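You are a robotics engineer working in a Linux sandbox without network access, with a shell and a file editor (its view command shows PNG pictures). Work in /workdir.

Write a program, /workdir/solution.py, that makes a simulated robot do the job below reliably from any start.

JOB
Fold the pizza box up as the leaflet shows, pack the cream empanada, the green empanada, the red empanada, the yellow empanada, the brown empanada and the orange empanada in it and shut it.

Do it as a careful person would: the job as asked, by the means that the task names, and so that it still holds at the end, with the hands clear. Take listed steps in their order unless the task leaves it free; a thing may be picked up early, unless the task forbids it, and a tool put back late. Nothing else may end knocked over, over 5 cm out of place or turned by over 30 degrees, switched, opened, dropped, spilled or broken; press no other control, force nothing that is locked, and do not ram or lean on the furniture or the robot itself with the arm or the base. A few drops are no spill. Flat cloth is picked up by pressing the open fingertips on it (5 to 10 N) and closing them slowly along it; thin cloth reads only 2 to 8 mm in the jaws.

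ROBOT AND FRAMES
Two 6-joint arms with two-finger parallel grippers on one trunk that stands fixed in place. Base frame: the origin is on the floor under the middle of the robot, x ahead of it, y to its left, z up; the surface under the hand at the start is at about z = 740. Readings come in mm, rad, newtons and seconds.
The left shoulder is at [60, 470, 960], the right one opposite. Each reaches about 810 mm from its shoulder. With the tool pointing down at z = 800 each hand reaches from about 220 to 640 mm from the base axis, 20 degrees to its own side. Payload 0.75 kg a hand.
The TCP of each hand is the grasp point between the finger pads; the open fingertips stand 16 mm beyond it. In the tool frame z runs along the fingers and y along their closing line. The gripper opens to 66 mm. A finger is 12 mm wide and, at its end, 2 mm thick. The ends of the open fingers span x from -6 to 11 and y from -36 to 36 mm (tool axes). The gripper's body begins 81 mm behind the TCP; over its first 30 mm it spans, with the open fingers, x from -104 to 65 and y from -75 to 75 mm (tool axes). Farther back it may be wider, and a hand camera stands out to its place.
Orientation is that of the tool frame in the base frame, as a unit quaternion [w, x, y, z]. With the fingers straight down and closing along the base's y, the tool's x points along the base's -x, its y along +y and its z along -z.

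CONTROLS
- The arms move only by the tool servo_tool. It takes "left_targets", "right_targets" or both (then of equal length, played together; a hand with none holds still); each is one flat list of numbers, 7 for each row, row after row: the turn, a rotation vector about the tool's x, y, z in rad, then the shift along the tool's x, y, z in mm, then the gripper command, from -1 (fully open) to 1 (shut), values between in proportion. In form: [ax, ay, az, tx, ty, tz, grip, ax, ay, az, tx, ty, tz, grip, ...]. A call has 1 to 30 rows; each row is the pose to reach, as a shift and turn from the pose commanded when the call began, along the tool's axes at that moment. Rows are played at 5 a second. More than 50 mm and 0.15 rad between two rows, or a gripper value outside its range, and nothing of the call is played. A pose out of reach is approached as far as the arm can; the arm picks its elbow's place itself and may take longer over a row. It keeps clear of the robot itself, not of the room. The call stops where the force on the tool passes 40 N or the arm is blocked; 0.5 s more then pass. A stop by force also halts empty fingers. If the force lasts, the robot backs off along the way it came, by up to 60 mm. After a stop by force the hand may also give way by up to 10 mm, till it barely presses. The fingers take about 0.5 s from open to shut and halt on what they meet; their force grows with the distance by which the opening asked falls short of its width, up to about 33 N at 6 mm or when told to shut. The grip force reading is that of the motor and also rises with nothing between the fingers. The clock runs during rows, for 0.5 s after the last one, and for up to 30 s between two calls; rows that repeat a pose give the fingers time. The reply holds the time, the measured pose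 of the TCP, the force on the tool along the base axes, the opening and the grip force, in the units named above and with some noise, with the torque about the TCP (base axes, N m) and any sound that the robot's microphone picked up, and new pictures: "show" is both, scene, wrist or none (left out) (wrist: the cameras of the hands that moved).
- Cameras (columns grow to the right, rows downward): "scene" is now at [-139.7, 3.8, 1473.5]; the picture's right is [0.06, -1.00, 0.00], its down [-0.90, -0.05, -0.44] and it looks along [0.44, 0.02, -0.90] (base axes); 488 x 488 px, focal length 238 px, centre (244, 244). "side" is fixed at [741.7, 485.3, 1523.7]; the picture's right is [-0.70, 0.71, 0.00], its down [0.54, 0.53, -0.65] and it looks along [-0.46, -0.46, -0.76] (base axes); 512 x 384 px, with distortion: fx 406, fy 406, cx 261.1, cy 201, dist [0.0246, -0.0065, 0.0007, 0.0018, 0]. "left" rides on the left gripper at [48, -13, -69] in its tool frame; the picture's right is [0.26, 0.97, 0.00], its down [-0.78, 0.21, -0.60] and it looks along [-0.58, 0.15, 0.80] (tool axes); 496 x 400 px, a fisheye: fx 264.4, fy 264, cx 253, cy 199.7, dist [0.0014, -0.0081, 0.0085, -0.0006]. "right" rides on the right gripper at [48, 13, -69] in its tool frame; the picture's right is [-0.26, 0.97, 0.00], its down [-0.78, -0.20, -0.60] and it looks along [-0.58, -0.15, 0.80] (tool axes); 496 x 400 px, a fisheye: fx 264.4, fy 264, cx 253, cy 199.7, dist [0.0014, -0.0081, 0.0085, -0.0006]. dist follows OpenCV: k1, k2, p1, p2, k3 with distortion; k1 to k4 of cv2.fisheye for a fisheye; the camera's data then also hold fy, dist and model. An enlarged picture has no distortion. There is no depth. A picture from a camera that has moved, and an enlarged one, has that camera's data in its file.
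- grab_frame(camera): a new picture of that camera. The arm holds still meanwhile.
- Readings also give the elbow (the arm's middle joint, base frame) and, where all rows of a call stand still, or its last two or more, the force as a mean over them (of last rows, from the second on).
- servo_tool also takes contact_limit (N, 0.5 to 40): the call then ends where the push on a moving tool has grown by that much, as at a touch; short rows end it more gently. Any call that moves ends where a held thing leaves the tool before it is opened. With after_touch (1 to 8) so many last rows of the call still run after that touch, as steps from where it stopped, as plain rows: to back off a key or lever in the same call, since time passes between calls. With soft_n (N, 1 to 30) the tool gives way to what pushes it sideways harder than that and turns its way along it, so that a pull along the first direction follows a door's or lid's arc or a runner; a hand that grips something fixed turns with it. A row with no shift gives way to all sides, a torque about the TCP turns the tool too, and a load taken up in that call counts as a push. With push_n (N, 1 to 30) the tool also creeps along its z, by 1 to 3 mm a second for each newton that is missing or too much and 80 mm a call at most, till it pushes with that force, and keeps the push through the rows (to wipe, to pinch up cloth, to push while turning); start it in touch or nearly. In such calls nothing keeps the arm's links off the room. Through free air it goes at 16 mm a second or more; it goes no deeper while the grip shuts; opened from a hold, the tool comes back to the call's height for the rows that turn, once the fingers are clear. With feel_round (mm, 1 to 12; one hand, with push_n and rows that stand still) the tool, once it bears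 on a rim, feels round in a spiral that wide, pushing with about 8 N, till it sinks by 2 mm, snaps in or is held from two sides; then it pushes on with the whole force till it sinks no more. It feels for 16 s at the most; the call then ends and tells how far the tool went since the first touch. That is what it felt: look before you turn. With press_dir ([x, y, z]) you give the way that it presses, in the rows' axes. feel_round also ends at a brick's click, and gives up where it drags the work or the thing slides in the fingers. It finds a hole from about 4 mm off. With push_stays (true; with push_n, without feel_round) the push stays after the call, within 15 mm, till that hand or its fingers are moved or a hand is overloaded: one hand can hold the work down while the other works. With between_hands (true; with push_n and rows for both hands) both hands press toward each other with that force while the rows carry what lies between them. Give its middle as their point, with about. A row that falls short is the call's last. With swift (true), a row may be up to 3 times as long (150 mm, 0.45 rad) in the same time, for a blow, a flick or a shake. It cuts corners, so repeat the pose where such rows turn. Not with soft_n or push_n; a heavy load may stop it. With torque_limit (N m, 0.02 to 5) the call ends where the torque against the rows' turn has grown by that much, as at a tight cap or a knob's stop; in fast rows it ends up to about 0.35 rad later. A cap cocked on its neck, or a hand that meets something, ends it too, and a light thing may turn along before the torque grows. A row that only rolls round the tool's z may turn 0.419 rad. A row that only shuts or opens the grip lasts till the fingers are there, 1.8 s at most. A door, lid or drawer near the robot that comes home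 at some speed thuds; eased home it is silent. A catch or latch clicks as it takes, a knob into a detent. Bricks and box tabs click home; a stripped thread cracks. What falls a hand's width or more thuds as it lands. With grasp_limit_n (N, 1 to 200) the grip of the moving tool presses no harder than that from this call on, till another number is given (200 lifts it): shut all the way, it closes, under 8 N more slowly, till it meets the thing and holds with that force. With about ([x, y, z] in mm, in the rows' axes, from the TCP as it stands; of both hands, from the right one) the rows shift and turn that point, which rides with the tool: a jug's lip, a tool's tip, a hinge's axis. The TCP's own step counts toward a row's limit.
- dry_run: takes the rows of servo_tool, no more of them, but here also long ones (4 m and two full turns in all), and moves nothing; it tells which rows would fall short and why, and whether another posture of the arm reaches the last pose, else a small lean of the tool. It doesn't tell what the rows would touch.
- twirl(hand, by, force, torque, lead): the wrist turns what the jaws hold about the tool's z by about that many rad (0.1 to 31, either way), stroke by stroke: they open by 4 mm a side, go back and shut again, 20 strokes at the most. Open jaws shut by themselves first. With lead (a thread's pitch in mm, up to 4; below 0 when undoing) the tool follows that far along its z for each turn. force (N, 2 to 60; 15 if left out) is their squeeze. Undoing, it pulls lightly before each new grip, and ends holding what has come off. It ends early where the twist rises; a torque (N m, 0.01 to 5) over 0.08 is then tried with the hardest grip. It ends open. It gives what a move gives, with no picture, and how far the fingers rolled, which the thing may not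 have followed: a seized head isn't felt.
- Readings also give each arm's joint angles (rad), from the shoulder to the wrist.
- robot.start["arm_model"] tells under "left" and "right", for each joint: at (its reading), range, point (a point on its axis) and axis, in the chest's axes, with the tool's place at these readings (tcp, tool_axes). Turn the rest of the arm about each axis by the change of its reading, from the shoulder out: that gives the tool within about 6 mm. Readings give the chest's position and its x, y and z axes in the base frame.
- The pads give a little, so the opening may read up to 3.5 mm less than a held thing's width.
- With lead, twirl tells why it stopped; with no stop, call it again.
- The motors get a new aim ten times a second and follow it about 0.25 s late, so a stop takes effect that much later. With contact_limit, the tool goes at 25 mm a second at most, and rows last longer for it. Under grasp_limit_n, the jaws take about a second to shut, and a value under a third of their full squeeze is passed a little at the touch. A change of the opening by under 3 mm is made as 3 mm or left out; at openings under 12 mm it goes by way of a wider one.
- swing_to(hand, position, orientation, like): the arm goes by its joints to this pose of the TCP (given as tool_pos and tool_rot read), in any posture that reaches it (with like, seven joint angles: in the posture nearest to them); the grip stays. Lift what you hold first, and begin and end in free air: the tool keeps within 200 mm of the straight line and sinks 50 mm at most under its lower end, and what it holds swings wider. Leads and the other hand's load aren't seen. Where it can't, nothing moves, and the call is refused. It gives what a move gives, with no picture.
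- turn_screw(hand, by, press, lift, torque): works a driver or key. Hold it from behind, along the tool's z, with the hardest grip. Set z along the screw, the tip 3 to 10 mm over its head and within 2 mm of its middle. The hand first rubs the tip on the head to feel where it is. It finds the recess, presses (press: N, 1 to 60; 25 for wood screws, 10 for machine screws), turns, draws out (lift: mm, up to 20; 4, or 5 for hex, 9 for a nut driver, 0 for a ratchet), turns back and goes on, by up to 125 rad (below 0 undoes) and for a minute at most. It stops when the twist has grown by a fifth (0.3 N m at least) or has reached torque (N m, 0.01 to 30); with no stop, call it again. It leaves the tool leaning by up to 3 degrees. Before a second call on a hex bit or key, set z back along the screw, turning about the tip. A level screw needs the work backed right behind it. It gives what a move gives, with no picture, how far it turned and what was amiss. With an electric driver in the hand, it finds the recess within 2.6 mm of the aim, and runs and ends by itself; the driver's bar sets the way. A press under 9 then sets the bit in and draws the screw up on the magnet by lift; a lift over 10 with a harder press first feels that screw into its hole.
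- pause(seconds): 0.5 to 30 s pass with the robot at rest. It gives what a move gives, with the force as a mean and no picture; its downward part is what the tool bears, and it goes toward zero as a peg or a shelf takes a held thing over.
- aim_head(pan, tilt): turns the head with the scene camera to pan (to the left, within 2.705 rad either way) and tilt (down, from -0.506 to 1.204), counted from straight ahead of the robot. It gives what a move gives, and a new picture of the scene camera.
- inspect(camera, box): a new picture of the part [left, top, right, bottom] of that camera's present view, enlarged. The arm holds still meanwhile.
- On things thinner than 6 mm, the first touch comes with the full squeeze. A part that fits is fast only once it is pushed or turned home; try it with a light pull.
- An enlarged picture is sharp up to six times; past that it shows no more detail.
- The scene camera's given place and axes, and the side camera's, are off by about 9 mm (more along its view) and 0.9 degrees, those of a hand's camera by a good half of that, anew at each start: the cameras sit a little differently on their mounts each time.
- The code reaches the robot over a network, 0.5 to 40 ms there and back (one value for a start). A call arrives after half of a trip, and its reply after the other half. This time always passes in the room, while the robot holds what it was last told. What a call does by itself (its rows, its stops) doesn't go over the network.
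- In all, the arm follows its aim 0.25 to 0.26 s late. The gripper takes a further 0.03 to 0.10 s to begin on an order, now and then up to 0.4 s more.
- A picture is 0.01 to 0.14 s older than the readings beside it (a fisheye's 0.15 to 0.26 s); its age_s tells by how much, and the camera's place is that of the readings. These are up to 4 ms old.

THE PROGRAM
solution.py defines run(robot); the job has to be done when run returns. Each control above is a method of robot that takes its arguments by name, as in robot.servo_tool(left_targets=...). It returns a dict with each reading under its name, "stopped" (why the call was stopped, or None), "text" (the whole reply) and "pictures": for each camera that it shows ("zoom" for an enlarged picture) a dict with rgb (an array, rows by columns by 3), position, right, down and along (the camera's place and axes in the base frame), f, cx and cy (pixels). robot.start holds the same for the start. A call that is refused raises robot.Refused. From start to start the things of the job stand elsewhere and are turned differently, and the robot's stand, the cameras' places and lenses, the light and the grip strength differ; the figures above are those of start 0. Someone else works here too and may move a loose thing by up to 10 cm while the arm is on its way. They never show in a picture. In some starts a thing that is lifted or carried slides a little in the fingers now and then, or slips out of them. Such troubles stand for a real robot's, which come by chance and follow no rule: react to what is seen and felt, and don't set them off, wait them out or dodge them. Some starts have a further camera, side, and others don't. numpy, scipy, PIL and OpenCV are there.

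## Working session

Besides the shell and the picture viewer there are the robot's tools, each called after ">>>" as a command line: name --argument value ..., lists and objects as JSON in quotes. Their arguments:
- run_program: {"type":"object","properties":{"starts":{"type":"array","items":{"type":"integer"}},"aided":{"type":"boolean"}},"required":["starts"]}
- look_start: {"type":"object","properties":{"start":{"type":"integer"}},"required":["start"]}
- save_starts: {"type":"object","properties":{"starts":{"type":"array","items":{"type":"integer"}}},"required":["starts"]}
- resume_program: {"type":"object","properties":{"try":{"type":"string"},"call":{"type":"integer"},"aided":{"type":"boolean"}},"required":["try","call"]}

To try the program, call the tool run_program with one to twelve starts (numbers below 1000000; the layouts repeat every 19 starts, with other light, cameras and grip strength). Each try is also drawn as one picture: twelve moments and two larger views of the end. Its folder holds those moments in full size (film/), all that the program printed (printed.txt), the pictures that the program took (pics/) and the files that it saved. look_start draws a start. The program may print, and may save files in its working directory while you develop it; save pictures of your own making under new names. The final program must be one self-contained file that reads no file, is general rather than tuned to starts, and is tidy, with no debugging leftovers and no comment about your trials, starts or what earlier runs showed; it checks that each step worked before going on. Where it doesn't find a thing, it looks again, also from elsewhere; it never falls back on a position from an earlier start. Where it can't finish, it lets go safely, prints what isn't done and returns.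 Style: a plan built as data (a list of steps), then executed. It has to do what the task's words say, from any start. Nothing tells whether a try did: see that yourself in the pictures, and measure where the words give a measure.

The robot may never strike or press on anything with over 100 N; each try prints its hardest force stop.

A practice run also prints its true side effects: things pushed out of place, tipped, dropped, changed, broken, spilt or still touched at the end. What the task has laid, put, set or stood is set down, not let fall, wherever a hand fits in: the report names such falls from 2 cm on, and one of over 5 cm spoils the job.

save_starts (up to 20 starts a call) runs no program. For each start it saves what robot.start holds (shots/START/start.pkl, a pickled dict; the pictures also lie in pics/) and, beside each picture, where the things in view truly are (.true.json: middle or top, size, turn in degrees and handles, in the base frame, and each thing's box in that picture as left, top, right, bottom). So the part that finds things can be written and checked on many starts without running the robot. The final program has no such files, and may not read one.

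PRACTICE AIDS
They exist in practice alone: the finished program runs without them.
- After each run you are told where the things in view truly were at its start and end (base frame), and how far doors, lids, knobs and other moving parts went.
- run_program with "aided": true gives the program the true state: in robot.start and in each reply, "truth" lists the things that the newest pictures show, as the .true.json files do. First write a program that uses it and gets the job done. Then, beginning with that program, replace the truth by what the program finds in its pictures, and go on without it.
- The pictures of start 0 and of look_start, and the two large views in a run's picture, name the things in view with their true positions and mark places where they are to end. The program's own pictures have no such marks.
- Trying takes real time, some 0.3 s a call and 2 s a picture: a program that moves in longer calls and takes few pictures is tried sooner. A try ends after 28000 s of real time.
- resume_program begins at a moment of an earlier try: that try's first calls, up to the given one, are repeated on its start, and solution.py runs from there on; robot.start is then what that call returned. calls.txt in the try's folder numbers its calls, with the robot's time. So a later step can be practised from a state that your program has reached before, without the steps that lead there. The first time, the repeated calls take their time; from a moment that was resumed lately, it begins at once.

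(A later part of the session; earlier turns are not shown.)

```bash
cd /workdir && cat src/c_box.py src/g_plan.py
```

```text
# ---------------------------------------------------------------- the box as it is known

FRONT, MIDDLE, BACK = vec(0, 106.6, 0), vec(0, -90, 0), vec(0, -106.6, -CARD / 2)


class Head:
    """The scene camera, kept on the work."""

    def __init__(self, rig):
        self.rig, self.Q, self.shift = rig, np.eye(3), np.zeros(3)
        rig.call('aim_head', pan=-.3, tilt=.9)
        self.whole()

    def whole(self):
        self.picture = self.rig.call('grab_frame', camera='scene')['pictures']['scene']
        return View(self.picture, self.shift, self.Q)

    def zoom(self, place, radius):
        view = View(self.picture, self.shift, self.Q)
        half = radius * self.picture['f'] / ((place - view.p) @ view.R[:, 2])
        at = np.clip(view.pixels(place), half, len(view.rgb) - half)
        reply = self.rig.call('inspect', camera='scene', box=[int(v) for v in (*at - half, *at + half)])
        return View(reply['pictures']['zoom'], self.shift, self.Q)

    def correct(self, sketch, site):
        """Puts the camera's place right, given where the blank that it saw truly lies."""
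        Q = site.axes @ sketch.B.T
        self.Q, self.shift = Q @ self.Q, Q @ (self.shift - sketch.c) + site.origin


class Box:
    """Where the blank lies and how its creases stand. doubts holds the range of each crease that has to be measured anew."""

    def __init__(self, rig):
        self.rig, self.head, self.table = rig, Head(rig), None
        self.site, self.angles, self.doubts = Site(vec(400, -280, TABLE + CARD)), dict.fromkeys(PANELS, 0), {}
        self.empanadas, self.vacant = {}, []

    def site_for(self, arm):
        return Site(self.site.origin + arm.error[:3], self.site.axes, expr(arm.error[3:]))

    def fit(self, view, c, B, pivot, spread, count=1200):
        unknown = [name for name, (low, high) in self.doubts.items() if high - low > 24]
        loose = {name: 2.5 for name, angle in self.angles.items() if angle > 5 and name not in unknown}
        return fit_blank(view, c, B, self.angles, pivot, spread, loose, unknown, count)

    def track(self, at=MIDDLE, radius=340, spread=(14, 14, .5, .2, .2, 3.5)):
        """Follows the box with the scene camera; returns the sketch that fits, if one does."""
        place = self.site.world(at)
        sketch = self.fit(self.head.zoom(place, radius), self.site.origin, self.site.axes, place, spread, 2400)
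        if sketch.match() < .48:
            return None
        self.site = Site(vec(*sketch.c[:2], TABLE + CARD), rz(bearing(sketch.B[:, 0])))
        return sketch

    def search(self):
        """Takes the hands out of the way and looks for the box all over the table."""
        for arm in self.rig.arms:
            arm.park()
        place = self.site.world(MIDDLE)
        sketch = self.table and self.track()
        for radius in (520, 420, 640):
            if not sketch:
                view = self.head.zoom(place, radius)
                best = max((self.fit(view, place - rz(yaw) @ MIDDLE, rz(yaw), place, (90, 130, .1, .05, .05, 5), 6000)
                            for yaw in range(-60, 61, 12)), key=Sketch.merit)
                self.site = Site(best.c, best.B)
                sketch = self.track() if self.table else self.track(spread=(8, 8, 12, .7, .7, 2))
        if not sketch:
            raise Stuck('the box is not to be seen')
        self.measure(sketch, keep_doubts=True)
        return sketch

    def look(self, arm, spread=(5, 5, 3, 1.3, 1.3, 1), least=.42):
        """Learns from this hand's camera how far its reading is off; returns the sketch that fits, if one does."""
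        view, tip, error = arm.view(), arm.now().tip(), arm.likely_error()
        tilt, spread = expr(error[3:]), spread if arm.errors else (16, 16, 8, 3, 3, 3.5)
        sketch = self.fit(view, tip + tilt @ (self.site.origin + error[:3] - tip), tilt @ self.site.axes, tip, spread, 200 * spread[0])
        if sketch.match() < least:
            return None
        origin = tip - self.site.axes @ ((tip - sketch.c) @ sketch.B)
        arm.note_error(np.r_[origin - self.site.origin, logr(sketch.B @ self.site.axes.T)])
        return sketch

    def measure(self, *sketches, keep_doubts=False):
        """Gives each doubtful crease the angle that fits these pictures best."""
        found, names = {}, [name for name in PANELS if name in self.doubts]
        for i, name in enumerate(names):
            tried = np.arange(self.doubts[name][0], self.doubts[name][1] + 1, 2)
            merits = [sum(Sketch(k.view, k.c, k.B, {**k.angles, **found, name: angle}, names[i + 1:]).merit() for k in sketches)
                      for angle in tried]
            weights = np.exp(np.array(merits) - max(merits)) * (np.abs(tried - tried[np.argmax(merits)]) < 7)
            found[name] = np.average(tried, weights=weights)
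        self.angles.update(found)
        self.doubts = self.doubts if keep_doubts else {}
        self.rig.overhead = TABLE + max(150, self.outline()[:, 2].max() + 75)

    def doubt(self, name, down, up):
        self.doubts[name] = (self.angles[name] - down, self.angles[name] + up)

    def outline(self):
        return folded_pieces(panel_frames(self.angles))[0][::4]

    def sight(self, arm, at, R, posture=None, high=170):
        """Finds the box from above a place on it, with the tool turned as it will work there; returns that hand's site."""
        for back, higher in ((50, 0), (60, 10), (100, 40)):
            place = vec(*at, high + higher) + R[:, 0] * (1, 1, 0) * back
            arm.travel(self.site_for(arm).pose(place, R, OPEN), posture)
            far = self.track(vec(0, np.clip(at[1], -240, 30), 0), 240)
            near = self.look(arm, (8, 8, 4, 1.5, 1.5, 1.5), .42 if far else .54)
            if near:
                self.measure(*filter(None, (far, near)))
                return self.site_for(arm)
            if not far:
                break
        raise Stuck('the box is not where it was')


def survey(box):
    """Finds the flat blank, sets the scene camera right by it and by the right hand's view of it, and maps the table."""
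    arm, sketch = box.rig.right, box.search()
    ray = sketch.c - sketch.view.p
    box.site.origin = sketch.c + ray * (TABLE + CARD - sketch.c[2]) / ray[2]
    box.head.correct(sketch, box.site)
    box.sight(arm, MIDDLE[:2], DOWN)
    shift = arm.errors.pop()[1] * (1, 1, 0, 0, 0, 0)
    box.site.origin, box.head.shift = box.site.origin + shift[:3], box.head.shift + shift[:3]
    arm.note_error(arm.error - shift)
    arm.park()
    box.table = Table(box.head.whole(), box.site.origin)


# ---------------------------------------------------------------- sliding the box to where a step has room and reach

# Places on the blank: to which the right fingertips must get, where the left ones work, and into which the work shoves the card.
# stretch is what each mm of the left arm's stretching counts.
Need = collections.namedtuple('Need', 'right left clear stretch', defaults=[(), (), .04])


def placed(places, points):
    """Where these points of the blank lie for each of its places (x, y, turn)."""
    (x, y, yaw), (u, v) = places.T[..., None], np.array(points, float).T[:2]
    return np.stack([x + u * cosd(yaw) - v * sind(yaw), y + u * sind(yaw) + v * cosd(yaw)], -1)


def strain(box, places, need, spare=0):
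    """How badly each place suits the hands, in mm of room or reach that are lacking."""
    tips = placed(places, need.right)
    reach = norm(tips - box.rig.right.points[0][:2])
    lacks = [4 - box.table.room(tips), 16 - box.table.room(tips, True), 226 - tips[..., 0], reach - 565, 225 - reach]
    lacks += [-box.table.room(placed(places, need.clear), True)] if need.clear else []
    total = sum(np.maximum(lack.max(1) + spare, 0) for lack in lacks)
    if need.left:
        tips = placed(places, need.left)
        reach = norm(tips - box.rig.left.points[0][:2]).max(1)
        total += (np.maximum(spare - box.table.room(tips, True).min(1), 0) + np.maximum(reach - 640, 0) * need.stretch
                  + np.maximum(np.abs(places[:, 2]) - 12 + spare / 2, 0))
    return total


def crowding(box, places, spare=0):
    """How far, in each place, the box would run into other things or hang over the table's edge."""
    lacks = [3 - box.table.room(placed(places, box.outline()), True), 50 - box.table.room(placed(places, [(0, 0), (0, -200)]))]
    return sum(np.maximum(lack.max(1) + spare, 0) for lack in lacks)


def drag(box, to):
    """Presses on the card and slides it, unturned, till its origin is at this place."""
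    arm = box.rig.right
    shoulder = arm.points[0][:2]

    def awkward(at):
        ends = box.site.world(at)[:2] + [(0, 0), to - box.site.origin[:2]]
        return np.abs(norm(ends - shoulder) - 390).max() + 3 * max(290 - ends[:, 0].min(), 0)
    start = min((vec(u, v, 0) for u in (0, -35, 35) for v in (-50, 0, 30)), key=awkward)
    site = box.sight(arm, start[:2], DOWN)
    end = start + box.site.local(vec(*to, TABLE + CARD))
    arm.go(site.pose(start + Z * 20, DOWN, 10), free=True)
    down = Z * site.local(arm.touch(site.pose(start + Z * 8, DOWN, 10)).tip())[2]
    force = unit(end - start) * 5 - Z * 14
    arm.go(*(site.pose(at + down, DOWN, 10, force=force) for at in (start, end)), site.pose(end + down, DOWN, 10),
           site.pose(end + Z * 20, DOWN, 10), step=12)
    arm.go(site.pose(end + Z * 150, DOWN, 10), free=True)
    if not box.track():
        box.search()


def swivel(box, wall, yaw):
    """Pinches a standing side wall and turns the box about the middle of its floor."""
    arm, (_, place, way, _) = box.rig.right, PANELS[wall]

    def pose(site, roll, up, w, by=0):
        angle = box.angles[wall]
        return site.sub((0, 0, 0), by).sub((place[0], -30, 0), way).pose(
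            (up * cosd(angle), 0, up * sind(angle)), ry(87 - angle) @ rz(roll) @ DOWN, w, jaw=0 if w == CARD else w)
    turns = np.linspace(0, yaw - bearing(box.site.axes[:, 0]), 7)
    (_, posture), roll = max(((arm.ease([pose(box.site, roll, 20, CARD, by) for by in turns]), roll) for roll in (90, -90)),
                             key=lambda choice: choice[0][0])
    site = box.sight(arm, (place[0] - 20 * cosd(way), -30), rz(way + roll) @ DOWN, posture)
    arm.go(pose(site, roll, 70, 36), pose(site, roll, 22, 30), free=True)
    arm.go(pose(site, roll, 22, CARD), rows=4)
    arm.go(*(pose(site, roll, 22, CARD, by) for by in turns), turn_step=3)
    arm.go(*(pose(site, roll, up, 30, turns[-1]) for up in (22, 70)), rows=3, free=True)
    box.site = box.site.sub((0, 0, 0), turns[-1])
    arm.go(Pose(box.site.world((0, 0, 170)), arm.goal.R, OPEN), free=True)
    if not box.track():
        box.search()


def arrange(box, needs):
    """Brings the box to where the first of these needs is met, and as many as may be of those that follow."""
    walls = [name for name in ('far side', 'near side') if box.angles[name] > 55]
    spots = grid(np.arange(260, 580, 8), np.arange(-540, -30, 8), 0).reshape(-1, 3)
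    for _ in range(7):
        here = vec(*box.site.origin[:2], bearing(box.site.axes[:, 0]))
        places = np.concatenate([spots + Z * yaw for yaw in (here[2], *(range(-24, 25, 4) if walls else ()))])
        way = norm((places - here)[:, :2]) / 400 + .6 * (places[:, 2] != here[2]) + np.abs(places[:, 2]) / 40
        later = sum(np.minimum(strain(box, places, need, 8), 30) * .04 * .7 ** i for i, need in enumerate(needs[1:4]))
        goal = places[(strain(box, places, needs[0], 10) + crowding(box, places, 8) + way + later).argmin()]
        both = np.array([here, goal])
        now, then = strain(box, both, needs[0]) + crowding(box, both)
        if now < then + 2 or (norm(goal - here) < 9 and goal[2] == here[2]):
            return
        if abs(goal[2] - here[2]) > 3:
            def trouble(wall):
                need = Need([(PANELS[wall][1][0] * 1.45, -30)])
                return norm((spots - here)[:, :2]) / 4 + sum(strain(box, spots + Z * yaw, need) + crowding(box, spots + Z * yaw)
                                                             for yaw in np.linspace(here[2], goal[2], 3))
            wall = min(walls, key=lambda name: trouble(name).min())
            goal[:2] = spots[trouble(wall).argmin(), :2]
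            if norm((goal - here)[:2]) < 16:
                swivel(box, wall, goal[2])
                continue
        drag(box, goal[:2])
    raise Stuck('the box could not be slid into reach')


# ---------------------------------------------------------------- the plan

Step = collections.namedtuple('Step', 'name need act arguments', defaults=[()])

FAR_SIDE, NEAR_SIDE = (Need([(e * 155, v) for v in (-20, 20)], (), [(-e * u, v) for u, v in ((150, 160), (160, -200), (160, -340))]) for e in (1, -1))
FAR_WING, NEAR_WING = (Need([(e * 192, v) for v in (-315, -275)], (), [(-e * 128, v) for v in (100, -100, -350)]) for e in (1, -1))
AT_FRONT = [(-45, 135), (-10, 115)]

PLAN = [
    Step('find the blank', None, survey),
    Step('raise the far side', FAR_SIDE, fold, ('far side', 72, 152)),
    Step('raise the near side', NEAR_SIDE, fold, ('near side', 72, 152)),
    Step('turn the near front ear in', Need([(-148, 65)]), turn_in, (Ear, 'near front ear', 62)),
    Step('turn the near back ear in', Need([(-148, -65)]), turn_in, (Ear, 'near back ear', 56)),
    Step('turn the far back ear in', Need([(148, -65)]), turn_in, (Ear, 'far back ear', 56)),
    Step('turn the far front ear in', Need([(148, 65)]), turn_in, (Ear, 'far front ear', 62)),
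    Step('crease the inner wall', Need([(-50, 214), (0, 214)]), fold, ('inner', 58, 135)),
    Step('raise the front wall', Need([(-50, 170), (0, 170)]), fold, ('front', 44, 105)),
    Step('roll the front wall over', Need([(130, 70), (-70, 0)], AT_FRONT), roll_over),
    Step('tuck the far back ear in', Need([(135, -86), (-50, -86)]), turn_in, (Tuck, 'far back ear', 86)),
    Step('tuck the near back ear in', Need([(-110, -86), (70, -86)]), turn_in, (Tuck, 'near back ear', 86)),
    Step('bend the back wall up', Need([(-60, -140), (70, -140)], AT_FRONT + [(-45, 60)]), tip_tray),
    Step('fold the far wing in', FAR_WING, fold, ('far wing', 87, 180)),
    Step('fold the near wing in', NEAR_WING, fold, ('near wing', 87, 180)),
    Step('fold the flap in', Need([(-60, -405), (70, -405)], (), [(-100, 135), (100, 135)]), fold, ('flap', 46, 112)),
    Step('raise the back wall', Need([(-60, -370), (70, -370)], AT_FRONT), raise_back),
    Step('slide the box to the sheet', Need([(-90, -60), (-90, 60), (70, -60), (-60, -370), (70, -370)], AT_FRONT + [(0, -44)], (), .25), Box.search),
    *(Step(f'pack the {colour} empanada', None, pack, (colour,)) for colour in COLOURS),
    Step('shut the lid', None, shut),
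]
TRIES = 4


def run(robot):
    rig = Rig(robot)
    box = Box(rig)
    for number, step in enumerate(PLAN):
        for attempt in range(TRIES):
            try:
                begin(box, step, attempt)  # DEV
                if attempt and box.table:
                    box.search()
                    box.table = Table(box.head.whole(), box.site.origin) if step.need else box.table
                if step.need:
                    arrange(box, [later.need for later in PLAN[number:] if later.need])
                step.act(box, *step.arguments)
                break
            except (Stuck, robot.Refused) as trouble:
                reason = trouble
                log('TROUBLE', trouble)  # DEV
                for arm in rig.arms[::-1]:
                    arm.withdraw()
        else:
            print(f'Stopped, because {reason}. Not done: ' + '; '.join(step.name for step in PLAN[number:]) + '.')
            break
    for arm in rig.arms:
        arm.park()
    finish(box)  # DEV
```

```bash
cd /workdir && cat src/e_lock.py src/f_pack.py
```

```text
# ---------------------------------------------------------------- rolling the front wall over

def on_panel(angles, name, v, z=-CARD):
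    """Where a point of a panel's middle line gets to: how far out from the front crease and how high."""
    R, t = panel_frames(angles)[name]
    return (R @ vec(0, v, z) + t - FRONT)[1:]


class Helper:
    """The left hand at the front wall. Its places are counted outward and upward from the wall's crease."""

    def __init__(self, box):
        self.box, self.arm = box, box.rig.left
        self.site = box.site_for(self.arm).sub(FRONT)
        for self.lean in range(36, 60, 4):
            if self.arm.ease([self.pose(-14, z, 0) for z in (25, 70)])[0] > .15:
                break
        self.site = box.sight(self.arm, (-40, 160), rx(-self.lean - 8) @ DOWN, high=140).sub(FRONT)

    def pose(self, out, z, w, push=0, press=0, tipped=0, lean=0):
        Q, hinge, R = rx(tipped), BACK - FRONT, ry(-20) @ rx(-max(lean, self.lean + tipped / 2)) @ DOWN
        return self.site.pose(hinge + Q @ (vec(-45, out, z) - hinge), R, w, 1, Q @ vec(0, -push, -press))

    def poke(self, out, z, press=0):
        """Shut fingers near the box's middle line."""
        return self.site.pose((-10, out, z), rx(-max(self.lean + 4, 45)) @ DOWN, 0, force=(0, 0, -press))

    def tip(self):
        return self.site.local(self.arm.now().tip(1))

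    def stand_wall(self, out, push):
        self.arm.go(self.pose(70, 90, OPEN), self.pose(62, 28, OPEN), free=True)
        self.arm.go(self.pose(45, 26, OPEN), self.pose(out, 30, OPEN, push), step=5)

    def hold(self):
        """Pushes the wall nearly upright with the lower finger, then bears on its turned-over part with the upper."""
        upper = on_panel({**self.box.angles, 'front': 80, 'inner': self.box.angles['inner'] + 10}, 'inner', 196)
        across = 10 - upper[0]
        out, w, z = 15, across / cosd(self.lean), max(upper[1] - across * sind(self.lean) / cosd(self.lean), 12)
        self.stand_wall(out, 5)
        for press in (0, 4, 7, 7):
            out += np.clip(5 + self.tip()[2] / 5 - self.tip()[1], -4, 6)
            self.arm.go(self.pose(out, z, w, 5 - press / 2, press), step=4, jaw_step=5, rows=2)

    def back_wall(self):
        """Lifts the upper finger and leaves the lower one behind the wall."""
        _, out, z = self.tip()
        self.arm.go(self.pose(out, z, OPEN, 2), rows=3)

    def over_ridge(self):
        self.arm.go(self.pose(30, 40, OPEN), self.pose(30, 80, 40), self.pose(-15, 62, 0, lean=46), free=True)
        self.arm.go(self.pose(-15, 46, 0, 1, 6, lean=46), step=5)

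    def press_ridge(self, force):
        return self.arm.bear(self.pose(-15, min(self.tip()[2], 52), 0, force / 8, force, lean=46))

    def back_up(self):
        self.arm.go(self.poke(40, 90), self.poke(30, 30), self.poke(3, 30), free=True)

    def leave(self):
        now = self.arm.now()
        self.arm.go(*(Pose(now.p + self.site.axes @ by, now.R, now.w) for by in ((0, 4, 6), (0, 50, 35), (-20, 110, 120))), free=True)


class Anchor:
    """The right hand's fingertips hold the blank down, the hand leaning away from the front wall."""

    def __init__(self, box, at):
        self.arm, self.at = box.rig.right, at
        self.site = box.sight(self.arm, at, DOWN)

    def pose(self, z, press=0):
        return self.site.pose((*self.at, z), rx(20) @ DOWN, 6, -1, (0, 0, -press))

    def press(self):
        self.arm.go(self.pose(80), self.pose(20), free=True)
        self.arm.bear(self.arm.touch(self.pose(8, 25)))

    def lift(self):
        self.arm.go(self.pose(0), self.pose(12), step=3)
        self.arm.go(self.pose(100), free=True)


class Roll:
    """The right hand rolls the front wall over the ears and squeezes it till its tabs click into the floor."""

    def __init__(self, box):
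        self.rig, self.arm = box.rig, box.rig.right
        self.site = box.sight(self.arm, (60, -20), DOWN, high=130).sub(FRONT)

    def pose(self, out, z, w, press=0, pull=0, lean=0, jaw=None):
        return self.site.pose((62, out, z), rx(lean) @ DOWN, w, -1, (0, pull, -press), jaw=jaw)

    def tip(self):
        return self.site.local(self.arm.now().tip(-1))

    def free_ears(self):
        """Lifts the inner wall off the ears, so that they spring back against the front wall."""
        self.arm.go(self.pose(-40, 75, 46), self.pose(-75, 90, OPEN, lean=42), self.pose(-70, 27, OPEN, lean=42), free=True)
        self.arm.go(*(self.pose(*at, OPEN, lean=42) for at in ((-36, 27), (-30, 50), (-22, 72), (-70, 85))), step=6, free=True)

    def turn_down(self, helper):
        arm = self.arm
        arm.go(self.pose(-70, 100, 46), self.pose(-30, 84, 46), free=True)
        arm.go(self.pose(-32, 52, 46, 8, 3), step=4)
        helper.back_wall()
        for press, pull in ((14, 5), (20, 7), (27, 10), (27, 3), (27, 12), (27, 0), (27, 12), (27, 5)):
            z = min(self.tip()[2], 60)
            if z < 40:
                return True
            arm.go(self.pose(3 - np.sqrt(35 ** 2 - (55 - z) ** 2), z - 2, 44, press, pull), rows=4)
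        return self.tip()[2] < 40

    def straddle(self):
        self.arm.go(self.pose(-30, 84, 46), self.pose(-30, 25, 46), step=15, free=True)

    def pinch(self):
        self.arm.go(*(self.pose(3 - max(jaw, 9), 17, max(jaw, 9), jaw=jaw) for jaw in (32, 22, 12, 0)), rows=3)
        self.rig.call('pause', seconds=1.5)

    def seat(self):
        """Rolls the pinch inward, which draws the inner wall down."""
        _, out, z = self.tip()
        self.arm.go(*(self.pose(out, z - lean / 3, 9, lean=lean, jaw=0) for lean in (6, 12, 3)), rows=3)

    def ease(self, w):
        _, out, z = self.site.local(self.arm.now().tip())
        self.arm.go(self.pose(out - w / 2 - 1, z, w), rows=4)

    def let_go(self):
        self.ease(16)
        self.ease(34)
        self.arm.go(self.pose(self.tip()[1], 70, 34), self.pose(-70, 130, OPEN), free=True)


def roll_over(box):
    rig = box.rig
    if box.angles['front'] < 80:
        rig.clicks, anchor = 0, Anchor(box, (-35, 0))
        anchor.press()
        helper = Helper(box)
        helper.hold()
        anchor.lift()
        box.doubts.update({'front': (40, 100), 'top': (0, 40), 'inner': (40, 120), 'far front ear': (60, 120), 'near front ear': (60, 120)})
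        roll = Roll(box)
        box.doubts.update(front=(40, 96), top=(0, 90), inner=(50, 120))
        if not roll.turn_down(helper):
            roll.free_ears()
            if not roll.turn_down(helper):
                raise Stuck('the front wall does not roll over the ears')
    else:
        helper, roll = Helper(box), Roll(box)
        roll.straddle()
    roll.pinch()
    helper.over_ridge()
    for move in (lambda: helper.press_ridge(36), lambda: roll.ease(14), roll.pinch, roll.seat) * 2 + (lambda: helper.press_ridge(36),):
        if rig.clicks < 2:
            move()
    roll.let_go()
    helper.leave()
    box.angles.update({name: 90 for name in PANELS if name in ('top', 'inner') or 'front' in name or 'side' in name})
    box.doubts = {'front': (40, 92)}
    box.sight(rig.right, (0, 0), DOWN)
    if box.angles['front'] < 80 or not rig.clicks:
        box.doubts.update({'far side': (70, 90), 'near side': (70, 90), 'front': (40, 92), 'top': (30, 90), 'inner': (50, 120)})
        raise Stuck('the front wall has not locked')
    rig.left.park()


# ---------------------------------------------------------------- the back wall and the lid

def tip_tray(box):
    """Starts the back crease: the right hand holds the back wall down, the left swings the tray up and back."""
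    anchor = Anchor(box, (0, -140))
    anchor.press()
    helper = Helper(box)
    box.doubts.update(back=(0, 40))
    helper.stand_wall(2, 8)
    tipped = [helper.pose(0, 32, OPEN, 10, tipped=angle) for angle in range(0, 60, 6)]
    while len(tipped) > 6 and helper.arm.ease(tipped)[0] < .08:
        tipped.pop()
    helper.arm.go(*tipped[1:], *tipped[:3:-1], helper.pose(0, 32, OPEN, 3, tipped=20), step=10)
    anchor.lift()
    helper.arm.go(*(helper.pose(0, 32, OPEN, tipped=angle) for angle in (14, 7, 0)), helper.pose(40, 35, OPEN), step=6, free=True)
    helper.leave()
    box.sight(box.rig.right, (0, -200), DOWN)
    if box.angles['back'] < 10:
        raise Stuck('the back crease has not given')


class Lid:
    """The right hand at the lid."""

    # back wall, lid, how far along the lid the fingertip bears, the hand's lean
    RISE = ((30, 0, 175, 62), (55, 0, 165, 62))

    def __init__(self, box, at, lean):
        self.box, self.arm = box, box.rig.right
        self.site = box.sight(self.arm, at, rx(lean) @ DOWN, high=max(170, box.rig.overhead - TABLE - 40))

    def grasp(self, back, w, off=0):
        angles = self.box.angles
        R, t = panel_frames({'back': back, 'lid': angles['lid'], 'flap': min(angles['flap'], 120 - back)})['flap']
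        return self.site.pose(R @ vec(0, -372 - off, -CARD / 2) + t, R @ rx(90) @ DOWN, w, jaw=0 if w == CARD else w)

    def pose(self, back, lid, along, lean, w=0, off=0):
        out, z = on_panel({'back': back, 'lid': lid}, 'lid', -155 - along, -CARD - off)
        return self.site.pose(FRONT + (0, out, max(z, 6)), rx(lean) @ DOWN, w, 1)

    def work_crease(self):
        """Takes the lid by its flap, swings it up about the back crease and lays it down again."""
        arm, back = self.arm, self.box.angles['back']
        arm.go(self.grasp(back, 36, 60), self.grasp(back, 32, 4), free=True)
        arm.go(self.grasp(back, CARD), rows=4)
        arm.go(*(self.grasp(angle, CARD) for angle in np.linspace(back, 80, 9)), step=14)
        arm.go(*(self.grasp(angle, CARD) for angle in np.linspace(70, 26, 5)), step=20)
        arm.go(self.grasp(26, 24), self.grasp(26, 24, 70), rows=3, free=True)

    def get_under(self):
        beside = self.pose(16, 0, 290, 55, off=30)
        self.arm.go(Pose((*beside.p[:2], self.arm.goal.p[2]), beside.R, 0), beside, self.pose(16, 0, 178, 60, off=34),
                    turn_step=7, free=True)

    def stand(self):
        """Pushes the back wall upright and the lid on over it, and lets them come back as far as they will."""
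        self.arm.go(*(self.pose(*to) for to in (*self.RISE, (90, 0, 150, 58), (90, 20, 150, 55), (90, 38, 150, 50))), step=14)
        self.arm.go(*(self.pose(*to) for to in ((80, 20, 150, 58), (55, 10, 165, 62), (28, 0, 175, 62))), step=14)
        beside = self.pose(28, 0, 290, 55)
        self.arm.go(beside, beside.moved(Z * 130), free=True)


def raise_back(box):
    helper, lid = Helper(box), Lid(box, (0, -330), 25)
    helper.back_up()
    if box.angles['back'] < 24:
        lid.work_crease()
    box.doubts.update(back=(0, 70), lid=(-4, 50))
    lid.get_under()
    lid.stand()
    helper.leave()
    box.search()
    box.doubts = {}
    if box.angles['back'] + box.angles['lid'] < 26:
        raise Stuck('the back wall does not stay up')


def shut(box):
    """The right hand brings the lid down and holds it by its rear edge; the left one tucks the flap in and presses it home."""
    left, right = box.rig.arms
    helper, lid = Helper(box), Lid(box, (0, -60), 20)

    def gap():
        box.doubts = {'back': (76, 92), 'lid': (40, 100), 'flap': (36, 100)}
        sketch = box.track(vec(0, 0, 40), 200)
        if not sketch:
            raise Stuck('the box is not where it was')
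        box.measure(sketch, keep_doubts=True)
        return 180 - box.angles['back'] - box.angles['lid']

    def at_flap(opening, flap, along=27):
        return on_panel({'back': back, 'lid': 180 - back - opening, 'flap': flap}, 'flap', -358 - along)
    helper.back_up()
    try:
        lid.get_under()
        right.go(*(lid.pose(*to) for to in (*lid.RISE, (70, 20, 150, 58), (85, 30, 125, 50, 15), (90, 45, 85, 35, 45))), step=14)
        right.go(*(lid.pose(*to) for to in ((90, 45, 50, 28, OPEN), (90, 60, 44, 30, OPEN), (90, 63, 48, 34, 58))), step=5)
        hold, opening = right.goal, gap()
        for _ in range(4):
            if not 17 < opening < 21.5:
                hold = hold.moved(-Z * np.clip(.75 * (opening - 19), -6, 8))
                right.go(hold, rows=3)
                opening = gap()
        back, flap, helper.site = box.angles['back'], box.angles['flap'], box.site_for(left).sub(FRONT)
        ahead = at_flap(opening, flap) + (25, 5)
        left.go(helper.poke(60, 35), helper.poke(60, ahead[1]), helper.poke(*ahead), free=True)
        left.go(*(helper.poke(*at_flap(*to)) for to in ((opening, flap), (opening, 80), (opening - 1, 112))), step=4)
        for lower, along in ((15, 27), (11, 24), (7, 14)):
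            right.go(hold.moved(-Z * .8 * (opening - lower)), rows=2)
            left.go(helper.poke(*at_flap(lower, 112, along)), step=4)
        left.go(helper.poke(*helper.tip()[1:] + (25, 6)), step=3)
        right.go(hold.moved(-Z * (opening + 1)), step=2)
        left.go(helper.poke(20, 110), helper.poke(-30, 100), free=True)
        left.go(helper.poke(-30, 51), helper.poke(-30, 51, 10), step=5)
        left.go(helper.poke(-30, 60), step=3)
        right.go(*(hold.moved(lid.site.axes @ by) for by in ((0, -8, -10), (0, -20, 30))), step=3)
        right.go(hold.moved(lid.site.axes @ (0, -120, 130)), free=True)
        helper.leave()
        opening = gap()
    finally:
        box.doubts = {'back': (20, 92), 'lid': (0, 100), 'flap': (36, 100)}
    if opening > 3:
        raise Stuck('the lid does not stay shut')


# ---------------------------------------------------------------- packing

SLOTS = dict(zip(COLOURS, [vec(u, v, 0) for u, v in ((51, -44), (-51, -44), (0, -44), (51, 40), (0, 40), (-51, 40))]))
HAND_OVER = SLOTS['orange']
SOFT_GRIP, CARRY = 5, 70
# the hand's lean along the empanada, its cant across it and its skew, the plainest first
HOLDS = sorted(itertools.product((0, 10, 20, 30, 42), (0, 7, -7), (0, 14, -14)), key=lambda hold: np.abs(hold) @ (1, 1.5, .9))


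def find(box, colour):
    """Where an empanada lies and the way of its straight edge, as the scene camera shows it."""
    for arm in box.rig.arms:
        arm.park()
    if not box.empanadas:
        whole = box.head.whole()
        middle = np.median([spot(whole, name, vec(470, 100), 250)[1] for name in COLOURS], 0)
        view = box.head.zoom(middle, 220)
        box.empanadas = {name: spot(view, name, middle, 150)[1] for name in COLOURS}
    near = box.empanadas[colour]
    for within, least in ((24, .28), (130, .33), (300, .33)):
        score, place, way = spot(box.head.zoom(near, max(within + 60, 200)), colour, near, within)
        log('find', colour, within, '%.2f' % score, place, way, nearest(place))  # DEV
        if score > least:
            box.empanadas[colour] = place
            return place, way
    raise Stuck(f'the {colour} empanada is not to be seen')


def plan_carry(box, place, way, slot, turned=90):
    """The hand, its posture and its turns at the empanada and at the slot that make the easiest carry; None if there is none."""
    for least, (lean, cant, skew) in itertools.product((.14, .06), HOLDS):
        choices = []
        for arm, flip, flop in itertools.product(box.rig.arms, (0, 180), (0, 180)):
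            at_slot = rz(turned + flop) @ rx(cant) @ ry(-min(lean, 30)) @ DOWN
            start = ROOM.pose(place, rz(way + flip + skew) @ rx(cant) @ ry(-lean) @ DOWN, OPEN)
            end = box.site.pose(slot, at_slot, OPEN)
            if start.clears_platform() and end.clears_platform():
                ease, posture = arm.ease([start, *(start.blend(end, t).moved(Z * CARRY) for t in (0, .33, .67, 1)), end])
                choices.append((min(ease, .4 - norm(logr(start.R.T @ end.R)) / 50), arm, posture, start.R, at_slot, slot))
        if choices and max(map(first, choices)) > least:
            return max(choices, key=first)[1:]
    return None


def plan_relay(box, place, way):
    """A carry to the free place on the sheet that is nearest to the right arm, and turned for that arm's longest reach."""
    shoulder = box.site.local(box.rig.right.points[0])
    slot = min((box.site.local(at) * (1, 1, 0) + Z for at in [place, *box.vacant]), key=lambda at: norm(at - shoulder))
    return plan_carry(box, place, way, slot, bearing(slot - shoulder))


def carry(box, colour, way, arm, posture, at_pick, in_box, slot):
    place, site = box.empanadas[colour], Site(arm.error[:3], tilt=expr(arm.error[3:]))
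    arm.travel(site.pose(place + Z * 110, at_pick, OPEN), posture)
    site.tilt = expr(arm.likely_error()[3:])
    arm.go(site.pose(place + Z * 50, at_pick, OPEN), free=True)
    view, tip = arm.view(), arm.now().tip()
    view.R, view.p = site.tilt.T @ view.R, site.local(tip + (view.p - tip) @ site.tilt)
    score, place, seen = spot(view, colour, place, 26)
    log('near', colour, arm.name, '%.2f' % score, place, seen, nearest(place), 'lean %.0f' % np.degrees(np.arccos(-at_pick[2, 2])), slot)  # DEV
    if score < .28 or abs(sind(seen - way)) > .4:
        raise Stuck(f'the {colour} empanada is not where it was')
    R = rz(wrap(2 * (seen - way)) / 4) @ at_pick
    arm.go(site.pose(place + Z * 22, R, 62), site.pose(place + Z * 4, R, 62), step=12, free=True)
    rest = arm.touch(site.pose(place, R, 62), 15).moved(Z * 3)
    grasp = Pose(rest.p, rest.R, 36, jaw=0)
    arm.go(rest, rows=2)
    arm.go(grasp, grasp, rows=5, jaw_step=OPEN, grasp_limit_n=SOFT_GRIP)
    log('   grasp', site.local(arm.now().tip()), 'w%.1f g%.1f' % (arm.now().w, arm.grip()))  # DEV
    site = box.site_for(arm)
    if (arm.now().w < 20 or arm.go(grasp.moved(Z * CARRY), step=14, carrying=True)
            or arm.go(site.pose(slot + Z * CARRY, in_box, 36, jaw=0), step=24, free=True, carrying=True) or arm.now().w < 20):
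        raise Stuck(f'the {colour} empanada has slipped')
    if not box.look(arm, (8, 8, 3, 1, 1, 1), .4) and box.track(spread=(50, 50, .5, .2, .2, 6)):
        arm.go(box.site_for(arm).pose(slot + Z * CARRY, in_box, 36, jaw=0), step=24, free=True)
        box.look(arm, (8, 8, 3, 1, 1, 1), .4)
    site = box.site_for(arm)
    arm.go(*(site.pose(slot + Z * z, in_box, 36, jaw=0) for z in (CARRY - 15, 25)), step=14, free=True)
    arm.go(site.pose(slot + Z * 5, in_box, 36, jaw=0), step=7)
    log('   set', site.local(arm.now().tip()), 'w%.1f g%.1f' % (arm.now().w, arm.grip()), arm.force())  # DEV
    w = arm.now().w + 11
    box.empanadas[colour] = box.site.world(slot + Z * 7)
    arm.go(*(site.pose(slot + Z * z, in_box, w) for z in (5, 30, 110)), rows=3, free=True)


def pack(box, colour):
    """Carries an empanada to its slot, by way of the last slot where no one hand reaches both it and its own."""
    for _ in range(4):
        place, way = find(box, colour)
        box.search()
        if norm((box.site.local(place) - SLOTS[colour])[:2]) < 16:
            return
        plan = plan_carry(box, place, way, SLOTS[colour]) or plan_carry(box, place, way, HAND_OVER) or plan_relay(box, place, way)
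        if not plan:
            raise Stuck(f'the {colour} empanada is out of reach')
        carry(box, colour, way, *plan)
        box.vacant += [place] * bool(box.site.local(place)[1] > FRONT[1])
    raise Stuck(f'the {colour} empanada does not stay in its place')
```

```bash
cd /workdir && cat dev/hooks.py dev/mk.sh dev/m.py dev/ed.py; ls dev runs | tail -150 | tr '\n' ' '
```

```text
# ---- development hooks
import pickle, os, time, sys, traceback
np.set_printoptions(precision=1, suppress=True, linewidth=220)
TRUE = {'far side': 'left side', 'near side': 'right side', 'far wing': 'left lid wing', 'near wing': 'right lid wing', 'flap': 'lid flap', 'front': 'front wall', 'top': 'wall top', 'inner': 'inner wall', 'back': 'back wall', 'lid': 'lid',
        'far front ear': 'left front ear', 'near front ear': 'right front ear', 'far back ear': 'left back ear', 'near back ear': 'right back ear'}
LOG, T0, TRACE, FALLBACK, LIMIT, RIG, BOX, TROUBLES = open('log.txt', 'w'), time.time(), (), False, 5000, None, None, []
_print = print
def log(*a):
    if a[0] == 'TROUBLE': TROUBLES.append('%s:%s' % (STEP, str(a[1])[:40]))
    _print(RIG and RIG.n, *a, file=LOG, flush=True)
def print(*a): log(*a); _print(str(a[0])[:90])
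class Enough(BaseException): pass
def short(k): return ''.join(w[0] for w in k.split()) if ' ' in k else k
_init, _call = Rig.__init__, Rig.call
def _note(s, r):
    s.n += 1
    if s.n:
        for l in r['text'].split('\n'):
            if not l.startswith(('time:', 'left_', 'right_', 'chest', 'head pan', 'right joints allow', 'left joints allow', 'stops so far', 'a new picture')) and 'right_tool_pos' in r and l.strip(): log('   !', l[:150])
    for t in r.get('truth') or []: s.truth[t['name']] = dict(t, n=s.n)
    if r.get('truth'): s.things = r['truth']
    for k, p in (r.get('pictures') or {}).items(): p['file'] = '%03d_%s' % (s.n, k); s.n and _print(p['file'], file=open('pics.txt', 'a'))
    return r
def _rig_init(s, robot):
    global RIG
    if 'arm_model' not in robot.start: robot.start['arm_model'] = pickle.load(open('/workdir/shots/0/start.pkl', 'rb'))['arm_model']
    RIG = s; s.n = -1; s.truth = {}; s.things = []; _note(s, robot.start); _init(s, robot)
Rig.__init__ = _rig_init
def _timed_call(s, tool, **k):
    if time.time() - T0 > LIMIT: raise Enough('time')
    try: return _note(s, _call(s, tool, **k))
    except s.robot.Refused as e: s.n += 1; log('   ! refused', tool, str(e)[:200]); raise
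Rig.call = _timed_call
def truesite():
    b = RIG.truth['pizza box']; return Site(vec(*b['centre'][:2], 743), rz(b['yaw'] - 180))
def trueangle(name, age=3):
    t = RIG.truth.get('pizza box ' + TRUE[name])
    if t and t['n'] >= RIG.n - age: return t['now']
    t = RIG.truth.get('pizza box lid')
    if name == 'back' and t and t['n'] >= RIG.n - age:
        c = truesite().local(vec(*t['centre'])) - FRONT
        return min(np.arange(-4, 100, 1.), key=lambda b: norm(on_panel({'back': b, 'lid': t['now']}, 'lid', -256.5, -1.5) - c[1:]))
def brief(keys=TRUE, age=3):
    b = RIG.truth.get('pizza box')
    if b is None: return ''
    out = '[%d %d %d t%d%s]' % (*b['centre'][:2], b['yaw'] % 360 - 180, b['tilt'], '' if b['n'] >= RIG.n - age else "'")
    for k in keys:
        a, t = trueangle(k, age), RIG.truth.get('pizza box ' + TRUE[k])
        if a is not None and abs(a) > 2: out += ' %s=%.0f' % (short(k), a)
        elif a is None and t and abs(t['now']) > 2: out += " %s=%.0f'" % (short(k), t['now'])
    return out
def nearest(p):
    es = [t for t in RIG.things if t['name'] == 'empanada']
    if not es: return ''
    t = min(es, key=lambda t: norm(vec(*t['centre']) - p)); return 'true-%s yaw %.0f tilt %.0f' % (vec(*t['centre']) - p, t['yaw'] % 360, t['tilt'])
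def _rec(k): return (k.view.camera['file'], k.view.p, k.view.R, k.c, k.B, k.angles)
_fit, _measure, _track, _look, _go, _arrange = Box.fit, Box.measure, Box.track, Box.look, Arm.go, arrange
RECS = open('recs.pkl', 'wb')
def fit(s, view, c, B, pivot, spread, count=1200):
    k = s.lastfit = _fit(s, view, c, B, pivot, spread, count)
    pickle.dump(('fit', RIG.n, _rec(k), (c, B, pivot, spread, count), dict(s.angles), dict(s.doubts), RIG.truth.get('pizza box'), {n: trueangle(n) for n in TRUE if n != 'back'}), RECS); return k
def measure(s, *ks, **o):
    d = dict(s.doubts); _measure(s, *ks, **o); T = {n: trueangle(n) for n in d}
    if d:
        pickle.dump(('measure', RIG.n, [_rec(k) for k in ks], d, T, dict(s.angles)), RECS); RECS.flush()
        log('   measure', *['%s %.0f/%s' % (short(n), s.angles[n], '?' if T[n] is None else '%.0f%s' % (T[n], ' BAD' * int(abs(T[n] - s.angles[n]) > 7 and n not in ('top', 'inner')))) for n in d])
    for n in d:
        if FALLBACK and T[n] is not None and abs(T[n] - s.angles[n]) > 7 and n not in ('top', 'inner'): s.angles[n] = T[n]
def track(s, *a, **k):
    r = _track(s, *a, **k); e = ''
    if RIG.truth.get('pizza box', {}).get('n') == RIG.n: e = '%s %.1f' % ((s.site.origin - truesite().origin)[:2], bearing((truesite().axes.T @ s.site.axes)[:, 0]))
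    log('   track %.2f' % s.lastfit.match(), 'WEAK' * (not r), np.round(s.site.origin[:2]), '%.0f' % bearing(s.site.axes[:, 0]), 'err', e); return r
def look(s, arm, *a, **k):
    r = _look(s, arm, *a, **k); log('   look', arm.name, '%.2f' % s.lastfit.match(), 'WEAK' * (not r), arm.error[:3], np.degrees(arm.error[3:])); return r
def go(s, *a, **k):
    r = _go(s, *a, **k); f = sys._getframe(1); name = f.f_code.co_name
    if any(t in STEP for t in TRACE) and ARRANGED and name not in ('travel', 'touch'):
        RIG.call('inspect', camera='scene', box=TRACEBOX); site = BOX.site_for(s).sub(FRONT)
        keys = ('front', 'top', 'inner', 'far front ear', 'near front ear', 'far side', 'near side') if 'roll' in STEP else ('top', 'back', 'lid', 'flap', 'far wing', 'near wing')
        log('      >', name, s.name[0], np.round(site.local(s.now().tip(1 if s.name == 'left' or 'roll' not in STEP else -1))), 'w%.0f g%.0f F%s' % (s.now().w, s.grip(), np.round(s.force())), brief(keys, 0), 'STOP' * bool(r))
    return r
def arrange(box, needs):
    global ARRANGED
    ARRANGED = False; _arrange(box, needs); ARRANGED = True; _box(box)
    here = vec(*box.site.origin[:2], bearing(box.site.axes[:, 0]))[None]; log('arranged', here[0], 'strain %.1f crowd %.1f' % (strain(box, here, needs[0])[0], crowding(box, here)[0]))
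def _box(box):
    global TRACEBOX
    u = View(box.head.picture, box.head.shift, box.head.Q).pixels(box.site.world((0, 70, 30) if 'roll' in STEP else (0, -60, 60))); h = 42 if 'roll' in STEP else 70; TRACEBOX = [int(v) for v in (*u - h, *u + h)]
Box.fit, Box.measure, Box.track, Box.look, Arm.go = fit, measure, track, look, go
def _plain(v):
    if isinstance(v, (Pose, Site, Table)): return ('#', type(v).__name__, {k: _plain(x) for k, x in vars(v).items()})
    if isinstance(v, (list, tuple)): return type(v)(_plain(x) for x in v)
    if isinstance(v, dict): return {k: _plain(x) for k, x in v.items()}
    return v
def _back(v):
    if isinstance(v, tuple) and len(v) == 3 and isinstance(v[0], str) and v[0] == '#':
        o = object.__new__(globals()[v[1]]); vars(o).update(_back(v[2])); return o
    if isinstance(v, (list, tuple)): return type(v)(_back(x) for x in v)
    if isinstance(v, dict): return {k: _back(x) for k, x in v.items()}
    return v
STEP, ARRANGED, RESUME, TRACEBOX = '', True, None, None
def begin(box, step, attempt):
    global STEP, BOX, ARRANGED
    STEP, BOX, ARRANGED = step.name, box, True; _box(box)
    pickle.dump([_plain({k: v for k, v in vars(o).items() if k not in ('rig', 'head', 'lastfit', 'robot', 'arms', 'left', 'right', 'last')}) for o in (RIG, RIG.left, RIG.right, box, box.head)], open(f'state_{RIG.n}.pkl', 'wb'))
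    log('STEP', step.name, attempt or '', 'sim %.0f real %.0f' % (RIG.last['time'], time.time() - T0), brief(age=9999))
_box_init = Box.__init__
def _box_start(s, rig):
    if not RESUME: return _box_init(s, rig)
    s.rig, s.head = rig, object.__new__(Head); s.head.rig = rig
    for o, p in zip((rig, rig.left, rig.right, s, s.head), pickle.load(open('/workdir/runs/%s/state_%d.pkl' % RESUME, 'rb'))): vars(o).update(_back(p))
Box.__init__ = _box_start
def finish(box):
    box.head.zoom(box.site.world((0, -30, 30)), 200); log('END sim %.0f real %.0f' % (RIG.last['time'], time.time() - T0), brief())
def only(*keys): PLAN[:] = [s for k in keys for s in PLAN if k in s.name]
def between(a, b=None):
    names = [s.name for s in PLAN]; i = lambda k: next(j for j, n in enumerate(names) if k in n); PLAN[:] = PLAN[i(a):b and i(b) + 1]
def setup(robot): pass
_run = run
def run(robot):
    setup(robot)
    try: _run(robot)
    except Enough as e: log('ENOUGH', e); _print('enough at', STEP)
    except Exception: log(traceback.format_exc()); _print('CRASH', traceback.format_exc()[-70:].strip())
    _print(len(TROUBLES), 'troubles')
#!/bin/sh
cd /workdir; cat src/[a-y]_*.py dev/hooks.py "$@" > solution.py; python3 -m py_compile solution.py
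#!/usr/bin/env python3
"""m.py RUN [cols] name name ... -> tmp/m.png montage"""
import sys,glob,os,numpy as np
from PIL import Image,ImageDraw
a=sys.argv[1:]
run=sorted(glob.glob(f'/workdir/runs/{a[0]}*'))[-1] if a[0]!='last' else sorted(glob.glob('/workdir/runs/*'))[-1]
cols=int(a[1]); S=int(a[2]); fs=[]
allp=sorted(glob.glob(f'{run}/pics/*.png'),key=lambda f:int(os.path.basename(f).split('_')[0]))
mine=dict(zip([f for f in allp if not os.path.basename(f).startswith('000')],open(run+'/pics.txt').read().split())) if os.path.exists(run+'/pics.txt') else {}
for n in a[3:]:
    if mine and n.replace('-','').isdigit(): lo,hi=int(n.split('-')[0]),int(n.split('-')[-1]); fs+=[f for f in mine if lo<=int(mine[f].split('_')[0])<=hi]; continue
    if ':' in n:
        k,lo,hi=n.split(':'); fs+=[f for f in allp if k in os.path.basename(f)][int(lo) if lo else None:int(hi) if hi else None]; continue
    fs+=sorted(glob.glob(f'{run}/pics/{n}*.png')) or sorted(glob.glob(f'{run}/{n}'))
rows=(len(fs)+cols-1)//cols
M=Image.new('RGB',(cols*S,rows*S))
for i,f in enumerate(fs):
    im=Image.open(f).convert('RGB'); k=S/max(im.size); im=im.resize((int(im.width*k),int(im.height*k)),Image.LANCZOS)
    ImageDraw.Draw(im).text((3,3),mine.get(f,os.path.basename(f)[:-4]),fill=(255,0,255))
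    M.paste(im,((i%cols)*S,(i//cols)*S))
M.save('/workdir/tmp/m.png'); print(run,len(fs))
def sub(f,a,b,n=1):
    f='/workdir/'+f; s=open(f).read(); assert s.count(a)>=1,(f,a); open(f,'w').write(s.replace(a,b) if n==0 else s.replace(a,b,n))
def between(f,a,b,new):
    f='/workdir/'+f; s=open(f).read(); i=s.index(a); j=s.index(b,i) if b else len(s); open(f,'w').write(s[:i]+new+s[j:])
A,B,C,D,E,F,G,H='src/a_arm.py','src/b_see.py','src/c_box.py','src/d_fold.py','src/e_lock.py','src/f_pack.py','src/g_plan.py','dev/hooks.py'
006_start18 007_start18 008_start18 009_start18 010_start18 011_start18 012_start0 013_start0 014_start0 015_start0 016_start0 017_start18 018_start0 019_start0 020_start0 021_start0 022_start0 023_start18 024_start18 025_start18 026_start18 026_start37 027_start18 028_start18 029_start18 030_start18 031_start18 032_start18 033_start3 034_start3 035_start3 036_start3 037_start3 038_start4 039_start4 040_start4 041_start4 042_start4 043_start4 044_start4 045_start4 046_start4 047_start4 048_start4 049_start4 050_start4 051_start18 051_start4 052_start4 052_start7 053_start3 053_start4 054_start4 055_start4 056_start4 057_start4 058_start4 059_start4 060_start4 061_start4 062_start4 063_start4 064_start4 065_start4 066_start4 067_start13 068_start7 069_start4 070_start4 070_start7 071_start4 071_start7 072_start4 073_start4 074_start4 075_start4 076_start4 077_start4 078_start4 079_start4 080_start4 081_start4 082_start4 083_start4 084_start4 085_start4 086_start4 087_start4 088_start4 089_start4 090_start4 091_start4 092_start4 093_start4 094_start4 095_start4 096_start4 097_start4 098_start4 099_start4 100_start4 101_start4 102_start4 103_start4 104_start4 105_start4 106_start4 107_start4 108_start4 109_start4 110_start19 110_start20 110_start21 110_start22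 110_start23 110_start24 110_start25 110_start26 110_start27 110_start28 111_start29 111_start30 111_start32 111_start33 111_start37 112_start19 112_start21 112_start23 113_start19 113_start20 113_start21 113_start22 113_start23 113_start25 113_start27 113_start29 113_start31 113_start32 114_start19 114_start22 114_start25 114_start32 115_start22 115_start23 115_start25 115_start32 116_start21 116_start22 116_start23 116_start32 
```

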